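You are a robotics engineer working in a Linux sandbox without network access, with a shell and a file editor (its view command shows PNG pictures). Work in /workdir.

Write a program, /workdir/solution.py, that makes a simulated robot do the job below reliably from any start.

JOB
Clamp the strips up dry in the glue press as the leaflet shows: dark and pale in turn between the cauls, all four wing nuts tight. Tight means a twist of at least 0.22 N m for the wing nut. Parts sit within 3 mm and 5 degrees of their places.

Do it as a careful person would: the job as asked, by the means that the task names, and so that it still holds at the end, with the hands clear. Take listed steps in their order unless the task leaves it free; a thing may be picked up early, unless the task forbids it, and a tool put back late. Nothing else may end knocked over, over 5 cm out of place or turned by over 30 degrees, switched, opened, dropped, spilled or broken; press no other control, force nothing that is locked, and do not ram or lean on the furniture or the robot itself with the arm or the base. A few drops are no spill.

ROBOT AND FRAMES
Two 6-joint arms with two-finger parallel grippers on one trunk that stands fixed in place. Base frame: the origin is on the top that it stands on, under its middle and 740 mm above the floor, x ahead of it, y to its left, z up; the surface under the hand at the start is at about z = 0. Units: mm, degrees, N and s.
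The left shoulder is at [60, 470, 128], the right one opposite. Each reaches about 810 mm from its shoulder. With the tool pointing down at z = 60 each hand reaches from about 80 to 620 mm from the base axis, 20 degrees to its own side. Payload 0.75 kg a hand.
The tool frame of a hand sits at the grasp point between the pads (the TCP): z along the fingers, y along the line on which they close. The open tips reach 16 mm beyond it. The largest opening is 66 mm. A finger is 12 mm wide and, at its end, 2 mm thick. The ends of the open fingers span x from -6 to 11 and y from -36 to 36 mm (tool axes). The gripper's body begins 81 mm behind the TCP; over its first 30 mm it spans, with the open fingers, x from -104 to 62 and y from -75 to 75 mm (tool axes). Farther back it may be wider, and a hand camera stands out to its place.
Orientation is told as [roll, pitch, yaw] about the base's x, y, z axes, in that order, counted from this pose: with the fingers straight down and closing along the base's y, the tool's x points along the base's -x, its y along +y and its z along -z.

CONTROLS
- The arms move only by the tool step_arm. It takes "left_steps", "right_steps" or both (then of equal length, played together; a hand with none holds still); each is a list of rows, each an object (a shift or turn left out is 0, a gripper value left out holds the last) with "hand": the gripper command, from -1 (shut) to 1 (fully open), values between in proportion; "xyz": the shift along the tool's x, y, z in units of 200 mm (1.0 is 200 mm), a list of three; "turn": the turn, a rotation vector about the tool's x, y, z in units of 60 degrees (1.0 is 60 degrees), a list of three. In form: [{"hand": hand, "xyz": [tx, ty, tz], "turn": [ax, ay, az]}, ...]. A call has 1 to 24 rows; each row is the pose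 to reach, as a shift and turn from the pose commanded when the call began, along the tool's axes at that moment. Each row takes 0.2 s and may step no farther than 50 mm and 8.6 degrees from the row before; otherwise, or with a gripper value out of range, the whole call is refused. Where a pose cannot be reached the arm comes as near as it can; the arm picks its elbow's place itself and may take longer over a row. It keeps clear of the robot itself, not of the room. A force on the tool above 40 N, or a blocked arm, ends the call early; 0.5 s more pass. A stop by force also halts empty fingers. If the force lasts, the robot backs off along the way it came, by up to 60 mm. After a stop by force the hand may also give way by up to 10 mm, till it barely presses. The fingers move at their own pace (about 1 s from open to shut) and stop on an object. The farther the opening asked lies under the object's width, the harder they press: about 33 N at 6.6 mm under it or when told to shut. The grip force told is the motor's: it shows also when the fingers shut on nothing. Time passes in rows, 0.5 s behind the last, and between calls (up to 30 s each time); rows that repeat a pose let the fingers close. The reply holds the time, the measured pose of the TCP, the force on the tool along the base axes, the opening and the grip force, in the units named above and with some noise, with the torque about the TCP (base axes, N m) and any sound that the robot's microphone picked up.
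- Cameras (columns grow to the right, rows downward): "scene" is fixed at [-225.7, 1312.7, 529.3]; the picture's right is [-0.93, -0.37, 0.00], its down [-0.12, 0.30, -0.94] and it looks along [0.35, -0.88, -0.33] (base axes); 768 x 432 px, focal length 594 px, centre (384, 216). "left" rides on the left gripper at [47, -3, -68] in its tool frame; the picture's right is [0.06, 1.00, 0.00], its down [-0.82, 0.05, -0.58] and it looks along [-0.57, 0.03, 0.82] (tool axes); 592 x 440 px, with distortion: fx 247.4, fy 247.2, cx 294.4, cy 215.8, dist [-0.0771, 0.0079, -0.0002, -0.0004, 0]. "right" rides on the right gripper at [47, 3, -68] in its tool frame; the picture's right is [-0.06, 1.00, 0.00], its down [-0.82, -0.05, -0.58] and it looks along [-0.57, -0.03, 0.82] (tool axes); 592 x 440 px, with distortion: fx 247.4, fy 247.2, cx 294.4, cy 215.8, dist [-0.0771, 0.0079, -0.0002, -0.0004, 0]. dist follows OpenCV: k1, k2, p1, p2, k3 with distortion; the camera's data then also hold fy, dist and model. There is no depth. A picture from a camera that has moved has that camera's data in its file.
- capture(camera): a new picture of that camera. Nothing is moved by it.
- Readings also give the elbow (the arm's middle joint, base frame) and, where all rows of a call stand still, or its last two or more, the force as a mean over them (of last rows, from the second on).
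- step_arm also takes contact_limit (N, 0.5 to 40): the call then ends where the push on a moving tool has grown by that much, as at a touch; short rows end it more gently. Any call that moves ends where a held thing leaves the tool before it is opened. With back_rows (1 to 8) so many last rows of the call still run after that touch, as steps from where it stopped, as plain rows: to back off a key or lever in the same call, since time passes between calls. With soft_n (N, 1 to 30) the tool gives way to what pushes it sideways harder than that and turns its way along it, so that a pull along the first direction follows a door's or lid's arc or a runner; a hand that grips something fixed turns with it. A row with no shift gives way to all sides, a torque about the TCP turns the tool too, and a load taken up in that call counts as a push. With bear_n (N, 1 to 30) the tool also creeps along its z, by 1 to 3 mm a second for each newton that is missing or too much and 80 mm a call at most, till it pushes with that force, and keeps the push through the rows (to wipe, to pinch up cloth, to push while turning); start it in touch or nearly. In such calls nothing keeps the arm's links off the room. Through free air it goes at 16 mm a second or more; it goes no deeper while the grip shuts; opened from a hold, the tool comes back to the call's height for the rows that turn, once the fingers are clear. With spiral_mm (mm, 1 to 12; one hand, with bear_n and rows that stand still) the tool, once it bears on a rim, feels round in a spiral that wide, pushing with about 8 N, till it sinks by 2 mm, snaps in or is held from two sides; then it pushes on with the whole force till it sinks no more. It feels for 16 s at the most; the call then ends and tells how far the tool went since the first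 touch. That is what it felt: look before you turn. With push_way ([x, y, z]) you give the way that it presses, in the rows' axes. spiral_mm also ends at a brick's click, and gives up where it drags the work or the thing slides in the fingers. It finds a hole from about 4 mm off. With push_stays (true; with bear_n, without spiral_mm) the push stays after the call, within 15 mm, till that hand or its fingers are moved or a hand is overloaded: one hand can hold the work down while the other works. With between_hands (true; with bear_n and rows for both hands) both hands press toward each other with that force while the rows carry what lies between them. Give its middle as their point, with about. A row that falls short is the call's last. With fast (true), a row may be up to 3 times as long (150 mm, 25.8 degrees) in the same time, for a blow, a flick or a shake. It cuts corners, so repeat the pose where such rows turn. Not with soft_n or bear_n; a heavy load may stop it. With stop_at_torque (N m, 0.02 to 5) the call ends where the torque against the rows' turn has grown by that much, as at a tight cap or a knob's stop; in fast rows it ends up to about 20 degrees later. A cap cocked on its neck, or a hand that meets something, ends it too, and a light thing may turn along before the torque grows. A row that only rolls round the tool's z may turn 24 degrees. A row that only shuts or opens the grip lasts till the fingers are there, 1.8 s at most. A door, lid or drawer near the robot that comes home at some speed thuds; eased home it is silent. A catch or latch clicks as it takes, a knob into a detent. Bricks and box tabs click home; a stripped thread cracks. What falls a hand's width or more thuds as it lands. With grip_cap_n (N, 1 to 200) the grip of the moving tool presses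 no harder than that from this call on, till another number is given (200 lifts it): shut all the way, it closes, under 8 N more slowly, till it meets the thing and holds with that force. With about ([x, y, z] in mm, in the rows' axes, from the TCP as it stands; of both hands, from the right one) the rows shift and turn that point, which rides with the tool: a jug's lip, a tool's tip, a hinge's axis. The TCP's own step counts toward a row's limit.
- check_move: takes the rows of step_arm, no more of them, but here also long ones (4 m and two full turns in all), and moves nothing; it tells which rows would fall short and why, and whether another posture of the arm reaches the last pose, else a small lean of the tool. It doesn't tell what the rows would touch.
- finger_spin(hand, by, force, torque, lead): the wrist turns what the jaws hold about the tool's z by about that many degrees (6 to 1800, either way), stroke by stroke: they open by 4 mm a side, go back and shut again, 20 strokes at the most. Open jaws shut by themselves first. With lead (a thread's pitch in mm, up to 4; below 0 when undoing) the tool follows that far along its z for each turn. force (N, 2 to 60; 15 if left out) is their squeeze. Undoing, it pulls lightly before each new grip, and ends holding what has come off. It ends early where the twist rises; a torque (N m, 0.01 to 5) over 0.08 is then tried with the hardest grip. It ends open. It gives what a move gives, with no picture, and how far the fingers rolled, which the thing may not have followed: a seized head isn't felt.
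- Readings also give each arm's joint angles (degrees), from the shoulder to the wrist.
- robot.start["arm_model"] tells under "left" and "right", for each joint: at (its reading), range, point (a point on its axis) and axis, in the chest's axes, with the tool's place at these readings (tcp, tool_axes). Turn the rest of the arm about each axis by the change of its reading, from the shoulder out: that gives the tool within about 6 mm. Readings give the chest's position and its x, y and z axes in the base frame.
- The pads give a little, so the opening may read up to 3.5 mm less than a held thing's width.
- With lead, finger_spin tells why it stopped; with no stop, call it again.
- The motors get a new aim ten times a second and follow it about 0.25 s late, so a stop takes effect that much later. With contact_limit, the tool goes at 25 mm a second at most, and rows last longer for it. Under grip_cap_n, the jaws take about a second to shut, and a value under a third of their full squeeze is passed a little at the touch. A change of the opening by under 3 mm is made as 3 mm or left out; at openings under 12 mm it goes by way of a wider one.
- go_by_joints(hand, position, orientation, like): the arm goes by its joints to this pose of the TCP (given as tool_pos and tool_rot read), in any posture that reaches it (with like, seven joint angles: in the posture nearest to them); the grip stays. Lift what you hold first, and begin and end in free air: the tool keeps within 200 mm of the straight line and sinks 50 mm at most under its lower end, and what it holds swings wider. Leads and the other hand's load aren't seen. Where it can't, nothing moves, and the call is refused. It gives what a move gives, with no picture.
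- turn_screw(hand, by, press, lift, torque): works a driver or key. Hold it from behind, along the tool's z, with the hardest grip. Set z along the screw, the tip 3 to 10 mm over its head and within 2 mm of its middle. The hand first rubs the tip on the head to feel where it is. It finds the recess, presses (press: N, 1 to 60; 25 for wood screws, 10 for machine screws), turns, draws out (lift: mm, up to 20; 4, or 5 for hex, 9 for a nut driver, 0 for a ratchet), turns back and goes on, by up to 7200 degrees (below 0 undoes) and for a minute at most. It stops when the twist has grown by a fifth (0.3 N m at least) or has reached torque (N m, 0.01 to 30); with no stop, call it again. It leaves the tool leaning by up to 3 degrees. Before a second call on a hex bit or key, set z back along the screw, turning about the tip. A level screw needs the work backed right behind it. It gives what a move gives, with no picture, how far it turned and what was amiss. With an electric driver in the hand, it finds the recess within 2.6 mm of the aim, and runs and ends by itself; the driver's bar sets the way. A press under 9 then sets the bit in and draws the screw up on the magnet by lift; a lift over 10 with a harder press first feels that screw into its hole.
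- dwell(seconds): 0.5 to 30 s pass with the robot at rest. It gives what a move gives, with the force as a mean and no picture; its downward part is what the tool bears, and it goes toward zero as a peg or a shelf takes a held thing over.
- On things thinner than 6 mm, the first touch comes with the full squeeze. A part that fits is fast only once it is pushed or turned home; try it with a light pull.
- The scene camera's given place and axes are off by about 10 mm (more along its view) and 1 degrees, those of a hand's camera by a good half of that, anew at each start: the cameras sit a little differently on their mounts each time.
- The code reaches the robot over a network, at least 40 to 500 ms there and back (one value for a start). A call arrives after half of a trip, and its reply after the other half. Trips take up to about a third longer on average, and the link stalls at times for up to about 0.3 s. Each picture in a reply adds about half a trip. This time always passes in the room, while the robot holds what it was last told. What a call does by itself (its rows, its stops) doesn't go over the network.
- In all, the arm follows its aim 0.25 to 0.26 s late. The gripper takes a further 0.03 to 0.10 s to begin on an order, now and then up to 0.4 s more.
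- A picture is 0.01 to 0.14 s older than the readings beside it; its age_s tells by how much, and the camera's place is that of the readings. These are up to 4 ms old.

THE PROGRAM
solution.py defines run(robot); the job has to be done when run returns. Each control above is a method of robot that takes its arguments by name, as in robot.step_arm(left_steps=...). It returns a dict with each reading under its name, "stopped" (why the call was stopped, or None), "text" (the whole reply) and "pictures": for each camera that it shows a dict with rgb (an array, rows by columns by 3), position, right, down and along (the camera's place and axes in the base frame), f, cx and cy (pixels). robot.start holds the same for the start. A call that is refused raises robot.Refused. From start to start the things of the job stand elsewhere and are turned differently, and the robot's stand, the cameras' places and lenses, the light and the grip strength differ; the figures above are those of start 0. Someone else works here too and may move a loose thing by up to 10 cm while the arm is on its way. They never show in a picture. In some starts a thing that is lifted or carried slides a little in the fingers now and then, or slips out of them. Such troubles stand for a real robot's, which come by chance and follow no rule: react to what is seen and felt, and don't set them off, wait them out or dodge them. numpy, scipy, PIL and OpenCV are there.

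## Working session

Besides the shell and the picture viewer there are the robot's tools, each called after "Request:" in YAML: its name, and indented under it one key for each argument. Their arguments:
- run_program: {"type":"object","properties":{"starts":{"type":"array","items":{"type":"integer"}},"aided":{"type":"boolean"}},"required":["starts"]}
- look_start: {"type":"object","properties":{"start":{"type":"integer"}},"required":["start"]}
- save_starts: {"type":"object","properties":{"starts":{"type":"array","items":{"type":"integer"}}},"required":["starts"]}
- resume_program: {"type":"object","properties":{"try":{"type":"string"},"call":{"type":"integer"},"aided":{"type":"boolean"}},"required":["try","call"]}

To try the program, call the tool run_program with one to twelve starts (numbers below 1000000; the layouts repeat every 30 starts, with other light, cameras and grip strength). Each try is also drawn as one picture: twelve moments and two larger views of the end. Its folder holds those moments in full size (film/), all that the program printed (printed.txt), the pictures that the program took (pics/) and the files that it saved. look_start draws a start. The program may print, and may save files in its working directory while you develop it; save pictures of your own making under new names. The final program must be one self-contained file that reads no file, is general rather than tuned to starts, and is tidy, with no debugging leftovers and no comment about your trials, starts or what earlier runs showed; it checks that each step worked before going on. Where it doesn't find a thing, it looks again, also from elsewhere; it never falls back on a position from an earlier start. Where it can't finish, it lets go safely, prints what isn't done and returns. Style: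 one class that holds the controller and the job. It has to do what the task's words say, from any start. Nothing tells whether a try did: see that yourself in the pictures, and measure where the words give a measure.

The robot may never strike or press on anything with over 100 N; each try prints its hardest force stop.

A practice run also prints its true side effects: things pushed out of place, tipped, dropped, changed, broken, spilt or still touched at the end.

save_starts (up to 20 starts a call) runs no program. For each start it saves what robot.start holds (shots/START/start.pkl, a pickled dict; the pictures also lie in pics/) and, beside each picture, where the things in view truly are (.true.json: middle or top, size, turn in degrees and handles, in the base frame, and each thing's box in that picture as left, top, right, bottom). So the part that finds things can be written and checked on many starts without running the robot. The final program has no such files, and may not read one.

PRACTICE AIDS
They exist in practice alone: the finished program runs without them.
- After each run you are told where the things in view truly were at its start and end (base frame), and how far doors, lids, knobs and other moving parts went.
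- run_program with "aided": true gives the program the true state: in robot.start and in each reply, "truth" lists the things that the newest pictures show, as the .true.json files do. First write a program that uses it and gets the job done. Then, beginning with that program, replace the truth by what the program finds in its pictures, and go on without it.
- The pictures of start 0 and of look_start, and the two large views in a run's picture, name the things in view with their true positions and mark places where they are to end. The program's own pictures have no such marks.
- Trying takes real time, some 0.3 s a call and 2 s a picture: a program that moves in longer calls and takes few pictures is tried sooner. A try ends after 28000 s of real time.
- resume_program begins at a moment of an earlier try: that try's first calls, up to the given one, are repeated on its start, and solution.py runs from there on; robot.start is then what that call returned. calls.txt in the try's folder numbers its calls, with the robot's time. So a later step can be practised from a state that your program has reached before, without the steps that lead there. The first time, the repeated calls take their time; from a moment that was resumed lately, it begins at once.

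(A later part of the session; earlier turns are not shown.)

```bash
cd /workdir; cat src/p1* src/p2* src/p3*
```

```text
"""Clamp dark and pale strips up dry in the glue press.

The arms read their own place poorly, so the hand cameras do the measuring: the
edges of known shapes are fitted to each picture, and one Kalman filter holds the
errors of both arms and the poses of all parts.  Lengths are in mm, angles in
degrees, poses are 4 x 4 matrices, and a twist is a shift followed by a turn.
"""
import contextlib
import itertools
import math
from types import SimpleNamespace

import cv2
import numpy as np
from scipy.ndimage import gaussian_filter1d
from scipy.spatial import ConvexHull
from scipy.spatial.transform import Rotation

RAD = math.pi / 180
UP = np.array([0.0, 0.0, 1.0])


class Trouble(Exception):
    """A step did not work; the message says which."""


class NoWay(Trouble):
    """A move could not be planned; nothing has moved."""


class Record(SimpleNamespace):
    """Plain data that is compared by identity."""

    __eq__, __ne__, __hash__ = object.__eq__, object.__ne__, object.__hash__


# ---------------------------------------------------------------- geometry

def frame(position=(0, 0, 0), turn=(0, 0, 0)):
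    pose = np.eye(4)
    pose[:3, :3] = cv2.Rodrigues(np.asarray(turn, float) * RAD)[0]
    pose[:3, 3] = position
    return pose


def turned(x=0, y=0, z=0):
    return frame(turn=(x, y, z))


def shifted(pose, shift):
    pose = pose.copy()
    pose[:3, 3] += shift
    return pose


def twisted(pose, twist, pivot):
    """The pose turned about a point and shifted, all in its parent's frame."""
    return frame(pivot + twist[:3], twist[3:]) @ shifted(pose, -pivot)


def inverse(pose):
    result = np.eye(4)
    result[:3, :3] = pose[:3, :3].T
    result[:3, 3] = -pose[:3, 3] @ pose[:3, :3]
    return result


def apply(pose, points):
    return np.asarray(points, float) @ pose[:3, :3].T + pose[:3, 3]


def turn_between(start, end):
    return Rotation.from_matrix(end[:3, :3] @ start[:3, :3].T).as_rotvec(degrees=True)


def blend(start, end, share):
    twist = np.r_[end[:3, 3] - start[:3, 3], turn_between(start, end)]
    return twisted(start, share * twist, start[:3, 3])


def size(vector):
    return float(np.linalg.norm(vector))


def unit(vector):
    return np.asarray(vector, float) / size(vector)


def heading(vector):
    return math.atan2(vector[1], vector[0]) / RAD


def lean(pose):
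    """How far the z axis of a pose is from the vertical."""
    return math.acos(min(1.0, abs(pose[2, 2]))) / RAD


def lever(axes, origin, centre):
    """Matrix that restates a twist about origin, along axes, as one about centre."""
    matrix = np.zeros((6, 6))
    matrix[:3, :3] = matrix[3:, 3:] = axes
    matrix[:3, 3:] = np.cross(axes.T, centre - origin).T * RAD
    return matrix


def project(view, points):
    """Pixels of base-frame points; those out of the lens's field go far outside."""
    local = apply(inverse(view.camera), points)
    depth = np.maximum(local[..., 2], 1.0)
    x, y = np.clip(local[..., 0] / depth, -3, 3), np.clip(local[..., 1] / depth, -3, 3)
    r = x * x + y * y
    k1, k2, p1, p2, k3 = view.distortion
    gain = 1 + r * (k1 + r * (k2 + r * k3))
    u = x * gain + 2 * p1 * x * y + p2 * (r + 2 * x * x)
    v = y * gain + 2 * p2 * x * y + p1 * (r + 2 * y * y)
    pixels = np.stack([u, v], -1) * view.focal + view.centre
    pixels[local[..., 2] < 10] = -1e3
    return pixels


def in_picture(view, pixels, border=5):
    return ((pixels > border) & (pixels < np.array(view.rgb.shape[1::-1]) - 1 - border)).all(-1)


def sample(image, pixels):
    pixels = pixels.astype(np.float32)
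    return cv2.remap(image, pixels[..., 0], pixels[..., 1], cv2.INTER_LINEAR,
                     borderMode=cv2.BORDER_REPLICATE)


# -------------------------------------------------------------------- arms

UPPER_ARM, FOREARM, HAND_LENGTH = (60.0, 0.0, 300.0), 300.0, 200.0
REACH = 603.0
JOINT_LOW = np.array([-120, -100, 12, -120, 12, -170])
JOINT_HIGH = np.array([120, 67, 170, 120, 122, 170])
TOOL_DOWN = turned(y=180)
FLANGE = frame((HAND_LENGTH, 0, 0), (0, 90, 0))
PINCH = np.array([4.0, 0.0, 12.0])
FINGERTIP = 15.5
OPEN = 66.0


def joint_frames(side, q):
    """Frames of the six joints and of the tool, seen from the shoulder."""
    links = [turned(z=-side * q[0]), turned(y=q[1]), frame(UPPER_ARM, (0, q[2] - 90, 0)),
             frame((FOREARM, 0, 0), (-side * q[3], 0, 0)), turned(y=q[4]),
             turned(x=-side * q[5]), FLANGE]
    return list(itertools.accumulate(links, np.matmul))


def joint_twists(side, frames, centre):
    """Twist about centre that one degree of each joint gives, one to a column."""
    axes = np.array([sign * pose[:3, axis] for pose, axis, sign in
                     zip(frames, (2, 1, 1, 0, 1, 0), (-side, 1, 1, -side, 1, -side))])
    origins = np.array([pose[:3, 3] for pose in frames[:6]])
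    return np.hstack([np.cross(axes, centre - origins) * RAD, axes]).T


def joint_angles(side, tool):
    """Elbow-up joint angles for a tool pose seen from the shoulder, and the stretch."""
    x, y, z = tool[:3, 3] - HAND_LENGTH * tool[:3, 2]
    upper, crank = size(UPPER_ARM), math.atan2(UPPER_ARM[0], UPPER_ARM[2])
    stretch = math.sqrt(x * x + y * y + z * z)
    bend = math.acos(max(-1, min(1, (stretch ** 2 - upper ** 2 - FOREARM ** 2) / (2 * upper * FOREARM))))
    swing = math.atan2(y, x)
    shoulder = (math.atan2(math.hypot(x, y), z) - crank
                - math.atan2(FOREARM * math.sin(bend), upper + FOREARM * math.cos(bend)))
    forearm = turned(z=swing / RAD) @ turned(y=(shoulder + bend + crank) / RAD - 90)
    wrist = forearm[:3, :3].T @ tool[:3, :3] @ FLANGE[:3, :3].T
    q = [-side * swing, shoulder, bend + crank, -side * math.atan2(wrist[1, 0], -wrist[2, 0]),
         math.acos(max(-1, min(1, wrist[0, 0]))), -side * math.atan2(wrist[0, 1], wrist[0, 2])]
    return np.array(q) / RAD, stretch


def joint_lag(side, q):
    """How far each joint sags under the arm's weight, and how far friction holds it back."""
    frames = joint_frames(side, q)
    masses = ((frames[2][:3, 3], 0.8), (frames[3][:3, 3], 0.5), (apply(frames[6], (-15, 0, -110)), 0.9))
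    torque = np.zeros(6)
    for (point, mass), carried_by in zip(masses, (2, 3, 6)):
        torque[:carried_by] -= joint_twists(side, frames, point)[2, :carried_by] / RAD * mass * 9.81e-3
    sag = torque * (0, 0.11, 0.2, 0.5, 0.6, 0)
    friction = np.abs(torque) * (0, 0.07, 0.1, 0, 0.1, 0) + (0.2, 0.06, 0.08, 0.13, 0.08, 0.3)
    return sag, friction


def hand_pose(position, facing=0, tilt=0):
    """Tool pose with the camera looking toward facing and the fingers tilted that way."""
    return frame(position, (0, 0, facing)) @ turned(y=-tilt) @ TOOL_DOWN


# ------------------------------------------------------------------ shapes
# An edge is a row of samples: point, tangent, the way to its darker side, weight.

def line(start, end, darker=(0, 0, 0), weight=1.0):
    start, end = np.array(start, float), np.array(end, float)
    length, tangent = size(end - start), unit(end - start)
    trim = min(1.5, length / 4)
    along = np.linspace(trim, length - trim, int(length) + 1)[:, None]
    return np.hstack([start + along * tangent, np.tile(np.r_[tangent, darker, weight], (len(along), 1))])


def ring(centre, radius, darker=0, weight=1.0):
    """A level circle; darker is 1 for its outside, -1 for its inside, 0 if unknown."""
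    angles = np.linspace(0, 2 * math.pi, int(radius * 8), endpoint=False)
    out = np.c_[np.cos(angles), np.sin(angles), 0 * angles]
    return np.c_[centre + radius * out, np.cross(UP, out), darker * out, np.full(len(out), weight)]


def outline(length, width, z):
    a, b = length / 2, width / 2
    return ([line((-a, s * b, z), (a, s * b, z), (0, s, 0)) for s in (1, -1)]
            + [line((s * a, -b, z), (s * a, b, z), (s, 0, 0), max(1, a / b / 2)) for s in (1, -1)])


def box(xs, ys, zs):
    return np.array(list(itertools.product(xs, ys, zs)), float)


def post(x, y, radius, zs):
    return np.array([(x + radius * math.cos(a), y + radius * math.sin(a), z)
                     for a in np.arange(12) * math.pi / 6 for z in zs])


def make_shape(solids, edges=(), rounds=(), spacing=5.0):
    """Convex solids given by their corners, sharp edges, and upright cones (x, y, r0, z0, r1, z1)."""
    hulls, cloud = [ConvexHull(corners) for corners in solids], []
    for hull in hulls:
        for a, b, c in hull.points[hull.simplices]:
            steps = np.linspace(0, 1, int(max(size(b - a), size(c - a), size(c - b)) / spacing) + 2)
            s, t = (grid.reshape(-1, 1) for grid in np.meshgrid(steps, steps))
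            cloud.append((a + s * (b - a) + t * (c - a))[(s + t)[:, 0] < 1.001])
    cloud, corners = np.vstack(cloud), np.vstack(solids)
    cloud = cloud[np.unique(np.round(cloud / (0.7 * spacing)), axis=0, return_index=True)[1]]
    centre = (corners.min(0) + corners.max(0)) / 2
    return Record(planes=[np.unique(np.round(hull.equations, 4), axis=0) for hull in hulls],
                  bounds=[(hull.min_bound, hull.max_bound) for hull in hulls],
                  corners=corners, cloud=np.vstack([cloud, corners]), centre=centre,
                  radius=np.linalg.norm(corners - centre, axis=1).max(),
                  edges=np.vstack([np.zeros((0, 10)), *edges]), rounds=rounds)


def resting(shape, attitude, yaws):
    """Poses in which a shape rests on the table with its middle over the origin."""
    pose = shifted(attitude, -apply(attitude, shape.centre))
    return [turned(z=yaw) @ shifted(pose, -apply(pose, shape.corners)[:, 2].min() * UP) for yaw in yaws]


def plank_shape(length, width, thickness, hole_at, hole):
    half = thickness / 2
    holes = [ring((s * hole_at, 0, half), hole, -1, 3) for s in (1, -1)]
    shape = make_shape([box((-length / 2, length / 2), (-width / 2, width / 2), (-half, half))],
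                       outline(length, width, half) + holes)
    shape.width, shape.thickness = width, thickness
    shape.keys = np.array([(hole_at, 0, -half), (-hole_at, 0, -half)])
    shape.rests = resting(shape, np.eye(4), range(0, 180, 3))
    shape.face = box(np.linspace(-0.3, 0.3, 13) * length, np.linspace(-0.3, 0.3, 5) * width, [half])
    return shape


def nut_shape():
    wing = [(8, 11), (14.5, 22.5), (19.5, 23), (23, 19.5), (23, 11.5), (12, 3), (9, 2.5)]
    solids = [post(0, 0, 9, (0, 11))]
    edges = [ring((0, 0, z), radius, darker) for z in (0, 11) for radius, darker in ((9, 0), (4, -1))]
    for s in (1, -1):
        solids.append(np.array([(s * r, y, z) for r, z in wing for y in (2, -2)]))
        edges += [line((s * a[0], y, a[1]), (s * b[0], y, b[1])) for y in (2, -2) for a, b in zip(wing, wing[1:])]
    shape = make_shape(solids, edges, [(0, 0, 9, 0, 9, 11)], 3.0)
    shape.keys = np.zeros((1, 3))
    shape.rests = resting(shape, np.eye(4), range(0, 180, 10))
    for tipped, rolled in ((90, 0), (90, 19), (90, -19), (120, 0)):
        shape.rests += resting(shape, turned(x=tipped) @ turned(z=rolled), range(0, 360, 12))
    shape.face = np.vstack([post(0, 0, 6.5, [5.5]), box((-19, -15, 15, 19), [0], (12, 16))])
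    return shape


def pin_shape():
    ends = np.vstack([post(0, 0, 3.4, (-51, 51)), post(0, 0, 5, (-45, 45))])
    shape = make_shape([ends], [ring((0, 0, -51), 3.5, 1, 3), ring((0, 0, 51), 3.5)],
                       [(0, 0, 5, -44, 5, 44), (0, 0, 3.5, -51, 5, -45), (0, 0, 5, 45, 3.5, 51)], 3.0)
    shape.keys = np.array([(0, 0, -51.0), (0, 0, 51.0)])
    shape.rests = resting(shape, turned(y=90), range(0, 180, 3))
    shape.face = box([0], [0], range(-30, 45, 4))
    return shape


def washer_shape():
    shape = make_shape([post(0, 0, 14, (-1.5, 1.5))],
                       [ring((0, 0, 1.5), 14, 1), ring((0, 0, 1.5), 4.3, -1, 2)], spacing=3.0)
    shape.keys = np.array([(0, 0, -1.5)])
    shape.rests = resting(shape, np.eye(4), [0])
    shape.face = post(0, 0, 9, [1.5])
    return shape


def yawed(most, step):
    return [turned(z=yaw) for yaw in range(-most, most + 1, step)]


def finger_shape():
    """The finger on the tool's +y side, with the face of its tip at y = 0."""
    tip, knuckle = box((-1.3, 8.5), (0, 1.8), [FINGERTIP]), box((-22.2, 20.2), (5.7, 26.2), [-42])
    return make_shape([np.vstack([tip, knuckle]), np.vstack([knuckle, box((-33, 33), (2, 28), (-58, -84))])])


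PRESS_TOP, STUD_TOP, RACK_TOP, HOLE_DEPTH = 28.0, 141.5, 18.0, 22.0
PIN_TOP, STACK_TOP, BATTEN_TOP, WASHER_TOP = 108.5, 112.0, 128.0, 131.0
WING_SPAN, HUB, PITCH = 46.0, 18.0, 1.25
STUDS = [(x, y) for y in (64, -64) for x in (-42, 42)]
PIN_HOLES = [(0, 88), (0, -88)]
RACK_ROW = (93, 31, -31, -93)

PRESS = make_shape(
    [box((-62, 62), (-125, 125), (0, PRESS_TOP))] + [post(x, y, 4, (PRESS_TOP, STUD_TOP)) for x, y in STUDS],
    outline(124, 250, PRESS_TOP) + [ring((x, y, PRESS_TOP), 5.5, -1, 3) for x, y in PIN_HOLES]
    + [ring((x, y, PRESS_TOP), 4, -1, 3) for x in (48, -48) for y in (110, -110)],
    [(x, y, 4, PRESS_TOP + 3, 4, STUD_TOP - 2) for x, y in STUDS])
RACK = make_shape([box((-50, 50), (-160, 160), (0, RACK_TOP)), box((-33, -23), (-112, 112), (RACK_TOP, 26))],
                  outline(100, 320, RACK_TOP))
LEAFLET = make_shape(
    [np.vstack([box((0, 155), (-210, 210), (0, 6)), box((150, 155), (-210, 210), [266])])],
    [line((0, -210, 6), (0, 210, 6), (-1, 0, 0))]
    + [line((0, s * 210, 6), (75, s * 210, 136), (0, s, 0), 2) for s in (1, -1)], spacing=8.0)
MAST = make_shape([post(0, 0, 60, (0, 60)), np.vstack([post(0, 0, 35, [60]), post(-100, 0, 35, [500])])],
                  spacing=10.0)
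ARM_FOOT = make_shape([post(0, 0, 115, (0, 22)), post(0, 0, 75, (22, 170))], spacing=10.0)
PALM = make_shape([box((-41, 26), (-78, 78), (-120, -82)), box((-24, 24), (-52, 52), (-84, -66)),
                   box((-38, 38), (-38, 38), (-235, -120)), box((-124, -40), (-23, 23), (-148, -94)),
                   box((43, 61), (-11, 11), (-88, -66))], spacing=10.0)
FINGER = finger_shape()
STRIP, CAUL = plank_shape(210, 44, 10, 88, 5.5), plank_shape(210, 44, 12, 88, 5.5)
BATTEN = plank_shape(116, 28, 16, 42, 5)
PIN, WASHER, NUT = pin_shape(), washer_shape(), nut_shape()


def finger_outline(width):
    """The edges of both fingers that stand out against a bright wall, in the tool frame."""
    edges = []
    for s in (1, -1):
        for start, end, darker in (((-3.31, 0.41, 10), (-19.68, 5.01, -35), (0, 1, 0)),
                                   ((9.65, 4.1, 10), (14.74, 14.74, -15), (0, -1, -1))):
            ends = (np.array([start, end]) + (0, width / 2, 0)) * (1, s, 1)
            edges.append(line(*ends, unit(darker) * (1, s, 1)))
    return Record(planes=[], edges=np.vstack(edges), rounds=(), centre=np.zeros(3), radius=60.0)


def hand_parts(width):
    """The hand's solids as (pose in the tool frame, shape)."""
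    finger = frame((0, width / 2, 0))
    return [(finger, FINGER), (np.diag([1, -1, 1, 1]) @ finger, FINGER), (np.eye(4), PALM)]


def limbs(rounds, eye):
    """The outlines that upright cones show to an eye."""
    edges = []
    for x, y, low_radius, low, high_radius, high in rounds:
        radius, way = low_radius + (high_radius - low_radius) * (eye[2] - low) / (high - low), eye[:2] - (x, y)
        if abs(radius) < 0.8 * size(way):
            for s in (1, -1):
                out = turned(z=heading(way) + s * math.acos(radius / size(way)) / RAD)[:3, 0]
                edges.append(line((x, y, low) + low_radius * out, (x, y, high) + high_radius * out))
        elif low_radius != high_radius:
            radius, z = max((low_radius, low), (high_radius, high))
            edges.append(ring((x, y, z), radius))
    return edges


def crossing(planes, eye, points, grow):
    """Where sight lines (0 at the eye, 1 at the point) enter and leave a solid; inf if they miss."""
    slope = (points - eye) @ planes[:, :3].T
    at = (grow - planes[:, :3] @ eye - planes[:, 3]) / np.where(np.abs(slope) < 1e-9, 1e-9, slope)
    enter, leave = np.where(slope < 0, at, -1e9).max(1), np.where(slope >= 0, at, 1e9).min(1)
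    hit = (enter < leave) & (leave > 0)
    return np.where(hit, enter, np.inf), np.where(hit, leave, np.inf)


def visible(eye, points, bodies):
    """Which points are neither hidden by a body nor seen close past its outline."""
    seen = np.ones(len(points), bool)
    lengths = np.linalg.norm(points - eye, axis=1)
    for pose, shape in bodies:
        offset = apply(pose, shape.centre) - eye
        along = np.clip((points - eye) @ offset / lengths, 0, lengths)
        near = np.flatnonzero(seen & (offset @ offset - along * (2 * (points - eye) @ offset / lengths - along)
                                      < (shape.radius + 2) ** 2))
        local_eye, local = apply(inverse(pose), eye), apply(inverse(pose), points[near])
        for planes in shape.planes if len(near) else ():
            seen[near] &= (((1 - crossing(planes, local_eye, local, -0.3)[0]) * lengths[near] < 0.5)
                           & (crossing(planes, local_eye, local, 1.5)[1] > 1))
    return seen


def seen_from_above(shape, pose):
    """Points on the edges that a shape shows from above, and the edge directions expected at them."""
    eye = apply(inverse(pose), 1000 * UP)
    edges = np.vstack([shape.edges, *limbs(shape.rounds, eye)])
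    edges = edges[visible(eye, edges[:, :3], [(np.eye(4), shape)])]
    edges = edges[::max(1, len(edges) // 120)]
    (tx, ty), darker = ((edges[:, k:k + 3] @ pose[:2, :3].T).T for k in (3, 6))
    either = ~edges[:, 6:9].any(1)
    wanted = np.c_[-darker.T, either * (ty * ty - tx * tx), either * -2 * tx * ty]
    return apply(pose, edges[:, :3]), wanted * edges[:, 9:] / edges[:, 9].sum()


def gap_to(cloud, parts, most=30.0):
    """The least distance from a cloud of points to solids given as (pose, shape)."""
    gap = most
    for pose, shape in parts:
        offsets = cloud - apply(pose, shape.centre)
        local = apply(inverse(pose), cloud[np.einsum("ij,ij->i", offsets, offsets) < (shape.radius + most) ** 2])
        for planes, (low, high) in zip(shape.planes, shape.bounds):
            margin = max(gap, 0)
            near = local[((local > low - margin) & (local < high + margin)).all(1)]
            if len(near):
                gap = min(gap, (near @ planes[:, :3].T + planes[:, 3]).max(1).min())
    return gap


# --------------------------------------------------------------------- job
# Spreads are standard deviations of a twist.

SLACK = np.array([0.4, 0.4, 0.4, 0.08, 0.08, 0.08])
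GRAIN = np.array([0.06, 0.06, 0.06, 0.03, 0.03, 0.03])
LOOSE = (2, 2, 3, 7, 7, 4)
SLIPS = ((1.5, 0.3, 1.5, 1, 3, 1), (6, 0.5, 6, 2, 15, 2))
FAINT, SEEN, FAIR, SURE = 0.32, 0.45, 0.5, 0.62
HOVER, ASLANT = 45.0, 35.0
TIGHT, TWIST_PER_DEGREE = 0.36, 0.08
WHOLE_TABLE = (340, 0), (300, 680)
SMALL_PARTS = {PIN: "guide pin", WASHER: "washer", NUT: "wing nut"}
PLANKS = {"green caul": (CAUL, 2), "dark strip": (STRIP, 3), "pale strip": (STRIP, 3), "cross batten": (BATTEN, 2)}
LAYERS = ["green caul"] + ["dark strip", "pale strip"] * 3 + ["green caul"]


def flat(shift, turn):
    """Spread of a thing that lies on a known level."""
    return np.array([shift, shift, 0.1, 0.03, 0.03, turn])


def part_name(shape, colour):
    """What a thing of this shape and colour is; None if it is no part of the job."""
    red, green, blue = colour
    if shape in (WASHER, NUT):
        return SMALL_PARTS[shape] if red - blue < 0.3 * red else None
    if shape in (PIN, BATTEN):
        return SMALL_PARTS.get(shape, "cross batten") if red > blue + 15 else None
    if green > red:
        return "green caul"
    return "dark strip" if red - green > 1.1 * (green - blue) else "pale strip"


def stand_in(shape, placed=False):
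    """A thing that is still being looked for."""
    return Record(shape=shape, slot=True, holder=None, placed=placed)


def make_grip(point, facing, tilt, width, opening, cost=0.0, play=0.0, about=np.eye(4), depth=0.0):
    """A tool pose in a thing's frame that pinches point, so much deeper; play is how far it may be raised."""
    tool = about @ hand_pose((0, 0, 0), facing, tilt)
    return Record(tool=shifted(tool, point - apply(tool, PINCH - depth * UP)), width=width, opening=opening,
                  play=play, cost=cost)


def make_goal(pose, rise, spare=0.0, cost=0.0, final=True):
    """A place for a thing: it comes in from rise above it, and may be let go up to spare above it."""
    return Record(pose=pose, rise=rise, spare=spare, cost=cost, final=final)


def plank_grips(shape):
    return [make_grip((along, 0, low - shape.thickness / 2), facing, tilt, shape.width, shape.width + spare,
                      (tilt / 25) ** 2 + abs(along) / 15 + (11 - spare) / 4 + (low - 4) / 3, 6)
            for facing in (0, 180) for tilt in range(-30, 41, 5) for spare in (11, 6)
            for along in (0, -18, 18, -40, 40)[:5 if shape is BATTEN else 3] for low in (4, 12)[:1 + (shape is BATTEN)]]


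def touch_grips(shape):
    """The fingertips on a plank's upper face, to slide it: spread along it, or shut."""
    top = shape.thickness / 2 + FINGERTIP - PINCH[2]
    return ([make_grip((0, 0, top), facing, tilt, 0, 40, (tilt / 25) ** 2)
             for facing in (90, 270) for tilt in range(-30, 41, 10)]
            + [make_grip((along, 0, top + 1), facing, tilt, 0, 4, 3 + (tilt / 25) ** 2 + abs(along) / 10)
               for facing in range(0, 360, 30) for tilt in (-30, 0, 20, 40) for along in (0, -25, 25)])


def pin_grips():
    """Near either end of a pin; at a tilt of about 28 degrees the camera would look straight along it."""
    return [make_grip((0, 0, end * 31), facing, tilt, 10, 26, (tilt / 30) ** 2 + 5 * math.exp(-((tilt - 28) / 13) ** 2),
                      3.5, turned(x=90 - 90 * end))
            for end in (1, -1) for facing in range(0, 360, 15) for tilt in (*range(-40, 41, 10), 55)]


def washer_grips():
    return [make_grip((0, 0, 0), facing, tilt, 28, 38, (tilt / 25) ** 2, 4.5)
            for facing in range(0, 360, 15) for tilt in range(0, 36, 5)]


def nut_grips():
    """Across the wing tips of a nut that stands."""
    return [make_grip((0, 0, 14.5), facing, tilt, WING_SPAN, WING_SPAN + 11, ((tilt - 10) / 25) ** 2, depth=5)
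            for facing in (90, 270) for tilt in range(-30, 51, 5)]


def lying_grips(about):
    """Across the wing tips of a nut that lies, or over the ends of its hub; about is level, with x along the hub."""
    rolled, _, tipped = about[:3, 2] / RAD
    return ([make_grip((0, 0, 15.5), facing, tilt, WING_SPAN, WING_SPAN + 11, (tilt / 45) ** 4 + (rolled / 4) ** 2,
                       8, about, 4) for facing in (0, 180) for tilt in range(-35, 56, 5)]
            + [make_grip(5.5 * UP + 7 * about[:3, 2], facing, tilt, 11, 19 + abs(tipped) / 3,
                         (tilt / 30) ** 2 + (tipped / 6) ** 2, 0, about)
               for facing in (90, 270) for tilt in range(-40, 51, 10)])


class GluePress:
    """Controls both arms and does the job."""

    def __init__(self, robot):
        self.robot = robot
        self.random = np.random.default_rng(0)
        self.cov = np.zeros((0, 0))
        self.blocks, self.things = [], []
        self.press = self.rack = None
        self.arms = [self.new_arm("left", 1), self.new_arm("right", -1)]

    # ------------------------------------------------------------ estimate

    def new_block(self, pose, spread, **more):
        """Six more unknowns for the filter: a pose in its parent's frame."""
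        block = Record(slot=slice(len(self.cov), len(self.cov) + 6), **more)
        self.cov = np.pad(self.cov, (0, 6))
        self.blocks.append(block)
        self.assume(block, pose, spread)
        return block

    def assume(self, block, pose, spread, pivot=(0, 0, 0)):
        """Start a block afresh; its twists turn about the pivot, given in its own frame."""
        block.pose, block.pivot = pose, np.array(pivot, float)
        self.cov[block.slot] = self.cov[:, block.slot] = 0
        self.doubt(block, spread)

    def doubt(self, block, spread):
        self.cov[block.slot, block.slot] += np.diag(np.square(spread))

    def new_thing(self, name, shape, pose, spread):
        thing = self.new_block(pose, spread, name=name, shape=shape, holder=None, placed=False, lost=False,
                               plan=None)
        self.things.append(thing)
        return thing

    def new_arm(self, name, side):
        start = self.robot.start
        read = self.read_tool(start, name)
        arm = Record(name=name, side=side, shoulder=frame((60, side * 470, 128)), offset=np.zeros(6),
                     width=start[name + "_width"], asked=OPEN, at_work=True, wall=588.0,
                     way=np.ones(6), trim=np.zeros((2, 6)), adrift=False,
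                     told_mount=inverse(read) @ self.read_camera(start["pictures"][name]))
        arm.q = self.read_joints(arm, read)
        arm.joints = self.new_block(None, np.zeros(6))
        arm.base, arm.mount = self.new_block(arm.shoulder, GRAIN), self.new_block(arm.told_mount, GRAIN)
        arm.slack = self.new_block(np.eye(4), SLACK)
        self.doubt_arm(arm)
        # The hand starts out commanded level, and sags below that.
        arm.command = self.read_joints(arm, hand_pose(read[:3, 3] + 7.8 * UP, start[name + "_tool_rot"][2]))
        return arm

    def doubt_arm(self, arm):
        self.assume(arm.joints, None, (1.5, 1.5, 1.5, 3, 3, 3))
        self.assume(arm.base, arm.base.pose, (5, 5, 4, 0.4, 0.4, 0))
        self.assume(arm.mount, arm.mount.pose, (5, 5, 7, 0.5, 0.5, 0.5))

    @staticmethod
    def read_tool(reply, name):
        roll, pitch, yaw = reply[name + "_tool_rot"]
        return frame(reply[name + "_tool_pos"], (0, 0, yaw)) @ turned(y=pitch) @ turned(x=roll) @ TOOL_DOWN

    @staticmethod
    def read_camera(picture):
        axes = np.array([picture["right"], picture["down"], picture["along"]], float).T
        return frame(picture["position"], Rotation.from_matrix(axes).as_rotvec(degrees=True))

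    @staticmethod
    def read_joints(arm, read):
        return joint_angles(arm.side, inverse(arm.shoulder) @ read)[0]

    def note_joints(self, arm, q):
        """Take new joint readings; what the arm model leaves unexplained fades with the way gone."""
        keep = math.exp(-np.abs(q - arm.q).max() / 15)
        arm.q, arm.slack.pose = q, blend(np.eye(4), arm.slack.pose, keep)
        self.cov[arm.slack.slot] *= keep
        self.cov[:, arm.slack.slot] *= keep
        self.doubt(arm.slack, SLACK * math.sqrt(1 - keep ** 2))

    def tool(self, arm, q=None):
        """Where the tool truly is at these joint readings."""
        q = arm.q if q is None else q
        return arm.base.pose @ joint_frames(arm.side, q + arm.offset)[-1] @ arm.slack.pose

    def where(self, thing):
        return self.tool(thing.holder) @ thing.pose if thing.holder else thing.pose

    def held(self, arm):
        return next((thing for thing in self.things if thing.holder is arm), None)

    def influence(self, block, arm, centre):
        """How the filter's unknowns twist a block (riding on an arm, or not) about centre."""
        matrix, parent = np.zeros((6, len(self.cov))), np.eye(4)
        if arm:
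            frames = [arm.base.pose @ pose for pose in joint_frames(arm.side, arm.q + arm.offset)]
            parent = frames[-1] @ arm.slack.pose
            matrix[:, arm.joints.slot] = joint_twists(arm.side, frames, centre)
            matrix[:, arm.base.slot] = lever(np.eye(3), arm.base.pose[:3, 3], centre)
            matrix[:, arm.slack.slot] = lever(frames[-1][:3, :3], parent[:3, 3], centre)
        if block.slot:
            matrix[:, block.slot] = lever(parent[:3, :3], apply(parent @ block.pose, block.pivot), centre)
        return matrix

    def trial(self, view, thing):
        """Fit a thing to the arm's present view, within what the filter allows."""
        arm, pose = view.arm, self.where(thing)
        view.camera = self.tool(arm) @ arm.mount.pose
        pivot = apply(pose, thing.pivot)
        effect = self.influence(thing, thing.holder, pivot) - self.influence(arm.mount, arm, pivot)
        before = effect @ self.cov @ effect.T + np.diag(GRAIN ** 2)
        return Record(**vars(self.fit([view], thing, pose, pivot, before)), effect=effect, before=before)

    def learn(self, view, fit):
        gain = np.linalg.solve(fit.before, fit.effect @ self.cov).T
        change = gain @ fit.twist
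        self.cov -= gain @ (fit.before - fit.cov) @ gain.T
        self.cov = (self.cov + self.cov.T) / 2
        for block in self.blocks:
            if block.pose is not None:
                block.pose = twisted(block.pose, change[block.slot], apply(block.pose, block.pivot))
        for arm in self.arms:
            arm.offset = arm.offset + change[arm.joints.slot]
        view.camera = self.tool(view.arm) @ view.arm.mount.pose

    def measure(self, view, thing, least=SEEN, shifts=()):
        """Learn from a thing in a view if it matches; it may have moved by one of the shifts (spreads)."""
        cov, options = self.cov, []
        for rank, spread in enumerate([np.zeros(6), *shifts]):
            self.cov = cov.copy()
            self.doubt(thing, spread) if rank else None
            fit = self.trial(view, thing)
            share = min(1, (fit.count + 1) / (options[0][1].count + 1)) if rank else 1
            options.append((fit.match * share - 0.06 * rank, fit, self.cov))
        _, fit, self.cov = max(options, key=lambda option: option[0])
        if fit.match < least:
            self.cov = cov
            return None
        self.learn(view, fit)
        return fit
```

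```bash
cd /workdir; cat src/p4* src/p5* 
```

```text
    # -------------------------------------------------------------- vision

    def snap(self, arm):
        picture = self.robot.capture(camera=arm.name)["pictures"][arm.name]
        self.note_joints(arm, self.read_joints(arm, self.read_camera(picture) @ inverse(arm.told_mount)))
        other = self.other(arm)
        return Record(arm=arm, q=arm.q, width=arm.width, rgb=np.asarray(picture["rgb"])[..., :3].astype(np.uint8),
                      focal=np.array([picture["f"], picture.get("fy", picture["f"])]),
                      centre=np.array([picture["cx"], picture["cy"]]), distortion=picture.get("dist", [0] * 5),
                      camera=self.tool(arm) @ arm.mount.pose,
                      other_hand=[(self.tool(other) @ pose, shape) for pose, shape in hand_parts(other.width)])

    def look(self, arm):
        """Take a picture, and place the camera by the press and the rack."""
        view = self.snap(arm)
        for fixture in (self.press, self.rack):
            self.measure(view, fixture)
        return view

    def in_the_way(self, view, but=None):
        """Everything known that can hide something in a view."""
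        tool = view.camera @ inverse(view.arm.mount.pose)
        return ([(tool @ pose, shape) for pose, shape in hand_parts(view.width)[:2]] + view.other_hand
                + [(self.where(thing), thing.shape) for thing in self.things if thing is not but and not thing.lost])

    def marks(self, view, thing, pose, pivot, spacing=3.0):
        """Evenly spaced points on the edges that a thing at this pose would show in a view."""
        eye = view.camera[:3, 3]
        edges = np.vstack([thing.shape.edges, *limbs(thing.shape.rounds, apply(inverse(pose), eye))])
        pixels = project(view, apply(pose, edges[:, :3]))
        way = np.minimum(np.linalg.norm(np.diff(pixels, axis=0, prepend=0), axis=1), spacing).cumsum()
        keep = np.unique(way // spacing, return_index=True)[1]
        keep = keep[in_picture(view, pixels[keep])]
        own = [(pose, thing.shape)] if thing.slot is None else self.in_the_way(view, thing) + [(pose, thing.shape)]
        keep = keep[visible(eye, apply(pose, edges[keep, :3]), own)]
        edges, pixels, points = edges[keep], pixels[keep], apply(pose, edges[keep, :3])
        slopes = np.stack([project(view, points + 0.01 * axis) - pixels for axis in np.eye(3)], -1) / 0.01
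        tangents, darker = (np.einsum("nij,nj->ni", slopes, edges[:, k:k + 3] @ pose[:3, :3].T) for k in (3, 6))
        normals = tangents[:, ::-1] * (-1, 1) / (np.linalg.norm(tangents, axis=1, keepdims=True) + 1e-9)
        polarity = np.sign((normals * darker).sum(1))
        if thing.slot and (thing.holder or thing.placed):
            polarity = polarity * (edges[:, 9] > 2.5)
        pull = np.einsum("ni,nij->nj", normals, slopes)
        return Record(view=view, points=points, pixels=pixels, normals=normals, polarity=polarity,
                      weights=edges[:, 9], jacobian=np.c_[pull, np.cross(points - pivot, pull) * RAD])

    @staticmethod
    def probe(marks, reach):
        """The four strongest edges across each mark: their offsets in pixels, and strengths."""
        steps = np.arange(-reach - 3, reach + 3.01, 0.5)
        across = marks.pixels[:, None] + steps[:, None] * marks.normals[:, None]
        along = (marks.normals[:, ::-1] * (-1, 1))[:, None]
        light = cv2.LUT(marks.view.rgb, (np.arange(256, dtype=np.float32) / 255) ** 2.2)
        profile = sum(sample(light, across + k * along) for k in (-1, 0, 1)) / 3
        slope = 2 * gaussian_filter1d(profile, 1.6, axis=1, order=1)
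        steep = np.sqrt((slope ** 2).mean(2))
        before, middle, after = steep[:, :-2], steep[:, 1:-1], steep[:, 2:]
        peaks = ((middle > before) & (middle >= after) & (np.abs(steps[1:-1]) <= reach)
                 & (slope.mean(2)[:, 1:-1] * marks.polarity[:, None] <= 0.2 * middle))
        contrast = peaks * middle * 116 / (profile[:, 1:-1].mean(2) + 0.005) ** 0.545
        offsets = steps[1:-1] + np.clip((before - after) / 4 / np.minimum(before - 2 * middle + after, -1e-6), -0.3, 0.3)
        best = np.argsort(-contrast, 1)[:, :4]
        return np.take_along_axis(offsets, best, 1), np.clip((np.take_along_axis(contrast, best, 1) - 1.5) / 6, 0, 1)

    def edge_map(self, view, blur):
        """Blurred edge directions of a view, with and without their sense; the fingers are left out."""
        smooth = cv2.GaussianBlur(view.rgb.astype(np.float32), (0, 0), 1.0)
        gx, gy = cv2.Sobel(smooth, -1, 1, 0, scale=1 / 8), cv2.Sobel(smooth, -1, 0, 1, scale=1 / 8)
        power = (gx * gx + gy * gy).mean(2, keepdims=True) + 9
        field = np.dstack([gx.mean(2), gy.mean(2), (gx * gx - gy * gy).mean(2), 2 * (gx * gy).mean(2)])
        field[..., :2] *= np.sqrt(power - 8.99)
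        return cv2.GaussianBlur(field / power, (0, 0), blur) * math.hypot(1, blur / 1.5)

    def hunt(self, all_marks, pivot, cov, doubt):
        """Random search, within a covariance, for the twist that lays the marks on edges."""
        values, vectors = np.linalg.eigh(cov)
        root, best = vectors * np.sqrt(np.maximum(values, 0)), np.zeros(6)
        for scale, count in ((1.2, 2000), (0.4, 700), (0.12, 500)):
            draws = np.vstack([best, best + scale * self.random.standard_normal((count, 6))])
            twists = draws @ root.T
            turns = Rotation.from_rotvec(twists[:, 3:], degrees=True).as_matrix()
            score, total = 0, 0
            for marks in all_marks:
                points = (marks.points - pivot) @ turns.transpose(0, 2, 1) + (pivot + twists[:, :3])[:, None]
                pixels = project(marks.view, points)
                field = sample(self.edge_map(marks.view, max(0.7, doubt * scale / 6)), pixels)
                (nx, ny), signed = marks.normals.T, marks.polarity != 0
                wanted = np.c_[-marks.normals * marks.polarity[:, None], nx * nx - ny * ny, 2 * nx * ny]
                wanted *= (marks.weights * np.where(signed, 0.5, 1))[:, None]
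                score = score + np.einsum("dnk,nk,dn->d", field, wanted, in_picture(marks.view, pixels))
                total += marks.weights.sum()
            best = draws[np.argmax(score / total - 0.004 * (draws ** 2).sum(1))]
        return root @ best

    def fit(self, views, thing, pose, pivot, cov):
        """The twist about pivot that lays a thing's edges on those in the views, and how well it does."""
        def marks_at(twist, spacing=3.0):
            found = (self.marks(view, thing, twisted(pose, twist, pivot), pivot + twist[:3], spacing) for view in views)
            found = [marks for marks in found if len(marks.points)]
            return found if sum(len(marks.points) for marks in found) * spacing >= 30 else []

        fit = Record(twist=np.zeros(6), cov=cov, match=0.0, count=0, pose=pose)
        all_marks = marks_at(fit.twist)
        if not all_marks:
            return fit
        jacobian = np.vstack([marks.jacobian for marks in all_marks])
        doubt = math.sqrt(np.percentile(((jacobian @ cov) * jacobian).sum(1), 80))
        if doubt > 2.5:
            fit.twist = self.hunt(marks_at(fit.twist, 3.0 + len(jacobian) / 60) or all_marks, pivot, cov, doubt)
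        for reach, widths in ((6, (2.5, 2.5, 1.5, 1.5)), (3, (1.0, 1.0, 0.7, 0.7, 0.7))):
            all_marks, start = marks_at(fit.twist), fit.twist
            if not all_marks:
                return fit
            jacobian = np.vstack([marks.jacobian for marks in all_marks])
            offsets, strengths = map(np.vstack, zip(*(self.probe(marks, reach) for marks in all_marks)))
            for width in widths:
                misses = (jacobian @ (fit.twist - start))[:, None] - offsets
                shares = strengths * np.exp(-0.5 * (misses / width) ** 2)
                found = shares.sum(1)
                matches = found / (found + 0.15) * strengths.max(1)
                weights = matches / width ** 2 / (1 + len(found) / 100)
                information = (jacobian.T * weights) @ jacobian
                push = jacobian.T @ (weights * (shares * misses).sum(1) / (found + 1e-9))
                fit.cov = cov @ np.linalg.inv(np.eye(6) + information @ cov)
                fit.twist = fit.cov @ (information @ fit.twist - push)
        weights = np.concatenate([marks.weights for marks in all_marks])
        fit.match = float(np.average(matches, weights=weights))
        if hasattr(thing.shape, "thickness") and not thing.placed and (weights > 1).sum() > 8:
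            # Only its ends and holes tell whether a plank has moved along itself.
            fit.match = min(fit.match, matches[weights > 1].mean() + 0.2)
        fit.count, fit.pose = len(matches), twisted(pose, fit.twist, pivot)
        return fit

    def edge_layer(self, views, grid):
        """Edge directions, with and without their sense, that the views show on a level grid."""
        field, cover = 0, 0.2
        for view in views:
            eye, pixels, coarse = view.camera[:3, 3], project(view, grid), grid[::3, ::3]
            seen = visible(eye, coarse.reshape(-1, 3), self.in_the_way(view))
            seen = cv2.resize(seen.reshape(coarse.shape[:2]).astype(np.uint8), grid.shape[1::-1])
            seen = cv2.erode(seen * in_picture(view, pixels), np.ones((5, 5)))
            weight = seen * ((eye[2] - grid[..., 2]) / np.linalg.norm(grid - eye, axis=2)) ** 2
            grey = cv2.GaussianBlur(sample(view.rgb.astype(np.float32).mean(2), pixels), (0, 0), 1.0)
            slope = np.array([cv2.Sobel(grey, -1, 0, 1, scale=1 / 8), cv2.Sobel(grey, -1, 1, 0, scale=1 / 8)])
            gx, gy = slope / (np.hypot(*slope) + 3)
            field, cover = field + weight * np.array([gx, gy, gx * gx - gy * gy, 2 * gx * gy]), cover + weight
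        return (field / cover).astype(np.float32)

    def scan(self, views, shape, rests, centre, span, count, least=0.12, step=2.5):
        """Likely poses of a shape in an area, best first; rests are the poses to try, over the origin."""
        models = [seen_from_above(shape, rest) for rest in rests]
        everywhere = np.vstack([points for points, _ in models])
        rim, floor = int(np.abs(everywhere[:, :2]).max() / step) + 2, everywhere[:, 2].min()
        xs, ys = (centre[k] + step * np.arange(-int(span[k] / step) - rim, int(span[k] / step) + rim + 1) for k in (0, 1))
        layers = [self.edge_layer(views, np.stack(np.broadcast_arrays(xs[:, None], ys, z), -1))
                  for z in np.arange(floor, everywhere[:, 2].max() + 1.3, 2.5)]
        score, best, poses = -1, 0, []
        for index, (points, wanted) in enumerate(models):
            i, j, k = (np.round((points - floor * UP) / (step, step, 2.5)).astype(int) + (rim, rim, 0)).T
            kernels = np.zeros((len(layers), 4, 2 * rim + 1, 2 * rim + 1), np.float32)
            np.add.at(kernels, (k, slice(None), i, j), wanted)
            total = sum(cv2.filter2D(layers[layer][channel], -1, kernels[layer, channel])
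                        for layer, channel in np.argwhere(kernels.any((2, 3))))[rim:-rim, rim:-rim]
            best, score = np.where(total > score, index, best), np.maximum(total, score)
        while len(poses) < count and score.max() > least:
            i, j = np.unravel_index(score.argmax(), score.shape)
            poses.append(shifted(rests[best[i, j]], (xs[i + rim], ys[j + rim], 0)))
            cv2.circle(score, (int(j), int(i)), int(14 / step), 0, -1)
        return poses

    def confirm(self, views, thing, pose, spread):
        """Refine a likely pose in the views that show it best."""
        shown = [len(self.marks(view, thing, pose, pose[:3, 3]).points) for view in views]
        best = [views[k] for k in np.argsort(shown)[::-1][:3]]
        fit = self.fit(best, thing, pose, pose[:3, 3], np.diag(np.square(spread)))
        fit.views = best
        return fit

    def colour(self, views, thing, pose):
        """The median colour of a thing's face."""
        points, colours = apply(pose, thing.shape.face), []
        for view in views:
            pixels = project(view, points)
            seen = in_picture(view, pixels) & visible(view.camera[:3, 3], points, self.in_the_way(view, thing))
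            colours += list(sample(view.rgb, pixels[None])[0][seen])
        return np.median(colours, 0) if len(colours) > 5 else None

    # -------------------------------------------------------------- motion

    def other(self, arm):
        return self.arms[arm is self.arms[0]]

    @staticmethod
    def reserve(arm, q):
        """How far joint readings are from their limits, or the elbow from the side wall."""
        swing, shoulder = (q + arm.offset)[:2] * RAD
        elbow = arm.side * arm.base.pose[1, 3] - UPPER_ARM[2] * math.sin(shoulder) * math.sin(swing) + 50
        return min((q - JOINT_LOW).min(), (JOINT_HIGH - q).min(), (arm.wall - elbow) / 2)

    def solve(self, arm, tool):
        """Joint readings at which the tool truly is at a pose (None if out of reach), and the stretch."""
        q, stretch = joint_angles(arm.side, inverse(arm.base.pose) @ tool @ inverse(arm.slack.pose))
        q = q - arm.offset
        return q if stretch < REACH and self.reserve(arm, q) > 0 else None, stretch

    def joints_for(self, arm, tool):
        q = self.solve(arm, tool)[0]
        if q is None:
            raise NoWay("a pose is out of reach")
        return q

    def strain(self, arm, tool):
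        """How awkward a pose is for an arm; infinite if it leaves no reserve."""
        q, stretch = self.solve(arm, tool)
        if q is None or stretch > REACH - 4 or self.reserve(arm, q) < 5:
            return math.inf
        return (max(0, stretch - 560) / 22) ** 2 + (q[3] / 50) ** 2 + (q[5] / 130) ** 2

    def send(self, arm, commands, width=None, **options):
        """Play commanded joint angles, one set to a row; tell whether that was cut short."""
        for first in range(0, len(commands), 24):
            start, rows = inverse(joint_frames(arm.side, arm.command)[-1]), []
            for q in commands[first:first + 24]:
                step = start @ joint_frames(arm.side, q)[-1]
                rows.append({"xyz": (step[:3, 3] / 200).tolist(), "turn": (turn_between(np.eye(4), step) / 60).tolist()})
            if width is not None:
                arm.asked, rows[0]["hand"] = width, 2 * min(width, OPEN) / OPEN - 1
            reply = self.robot.step_arm(**{arm.name + "_steps": rows}, **options)
            arm.command, arm.width, arm.reply = q, reply[arm.name + "_width"], reply
            self.note_joints(arm, self.read_joints(arm, self.read_tool(reply, arm.name)))
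            if reply["stopped"] or "out of reach" in reply["text"]:
                # The robot has set its command anew; the next move in free air shows where to.
                arm.command, arm.trim, arm.adrift = arm.q, np.zeros((2, 6)), True
                return True
        return False

    @staticmethod
    def lead(arm, q):
        """How far the command has to be ahead of the joints, going the way they last went."""
        sag, friction = joint_lag(arm.side, q)
        return arm.way * friction - sag + np.where(arm.way > 0, *arm.trim)

    @staticmethod
    def paced(arm, commands, speed):
        """Rows along a string of commands that start and end gently; speed is in mm a row."""
        commands = np.array(commands)
        poses = [joint_frames(arm.side, q)[-1] for q in commands]
        effort = np.cumsum([0] + [max(size(b[:3, 3] - a[:3, 3]), 5.4 * size(turn_between(a, b)), 1e-3) / speed
                                  for a, b in zip(poses, poses[1:])])
        for count in itertools.count(2):
            steps = np.minimum(1, np.minimum(np.arange(1, count + 1) / 2, np.arange(count, 0, -1) / 3))
            if steps.sum() >= effort[-1]:
                at = steps.cumsum() / steps.sum() * effort[-1]
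                return list(np.array([np.interp(at, effort, joint) for joint in commands.T]).T)

    def follow(self, arm, legs, speed, width=None, free=True):
        """Take the joints through strings of readings; in free air, learn the lead from the result."""
        rows, last = [arm.command], arm.q
        for leg in legs:
            commands = [rows[-1]]
            for q in leg:
                way = np.where(np.abs(q - last) > 0.05, np.sign(q - last), arm.way)
                if (way != arm.way).any():
                    # Joints that turn back take up their friction before any of them moves on.
                    arm.way = way
                    commands.append(last + self.lead(arm, last))
                commands.append(q + self.lead(arm, q))
                last = q
            rows += self.paced(arm, commands, speed)
        if self.send(arm, rows[1:] + rows[-1:] * 2, width):
            raise Trouble(f"the {arm.name} arm was stopped")
        if free and arm.adrift:
            arm.command, arm.adrift = arm.command + arm.q - last, False
        elif free:
            share = np.where([arm.way > 0, arm.way < 0], 0.5, 0.3)
            arm.trim = np.clip(arm.trim + share * (last - arm.q), -1.5, 1.5)

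    def straight(self, arm, start, end, spacing=10.0):
        count = int(max(size(end[:3, 3] - start[:3, 3]), 3 * size(turn_between(start, end))) / spacing) + 1
        return [self.joints_for(arm, blend(start, end, k / count)) for k in range(1, count + 1)]

    def glide(self, arm, tool, speed=15, width=None, free=True):
        """Move in a straight line."""
        self.follow(arm, [self.straight(arm, self.tool(arm), tool)], speed, width, free)

    def settle(self, arm, tool, tolerance, points=(PINCH,), tries=8):
        """Correct the pose till the given points of the hand are where they should be; height counts less."""
        for attempt in range(tries + 1):
            miss = max(size(each * (1, 1, 0.4)) for each in apply(self.tool(arm), points) - apply(tool, points))
            if miss < tolerance or attempt == tries:
                return miss
            self.follow(arm, [[self.joints_for(arm, tool)]], 15)

    def set_fingers(self, arm, width):
        self.send(arm, [arm.command], width)

    def travel(self, arm, goal, width=None):
        """Go to a pose by a way that is clear of everything known."""
        if self.other(arm).at_work:
            self.park(self.other(arm))
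        self.move_clear(arm, goal, width)
        arm.at_work = True

    def move_clear(self, arm, goal, width=None):
        if width is not None and width < arm.width - 3:
            self.set_fingers(arm, width)
        legs = self.route(arm, goal, max(arm.width, width or 0))
        arm.trim *= 0.4
        self.follow(arm, legs, 30 if self.held(arm) else 40, width)

    def park(self, arm):
        self.move_clear(arm, hand_pose((320, arm.side * 460, 280)))
        arm.at_work = False
```

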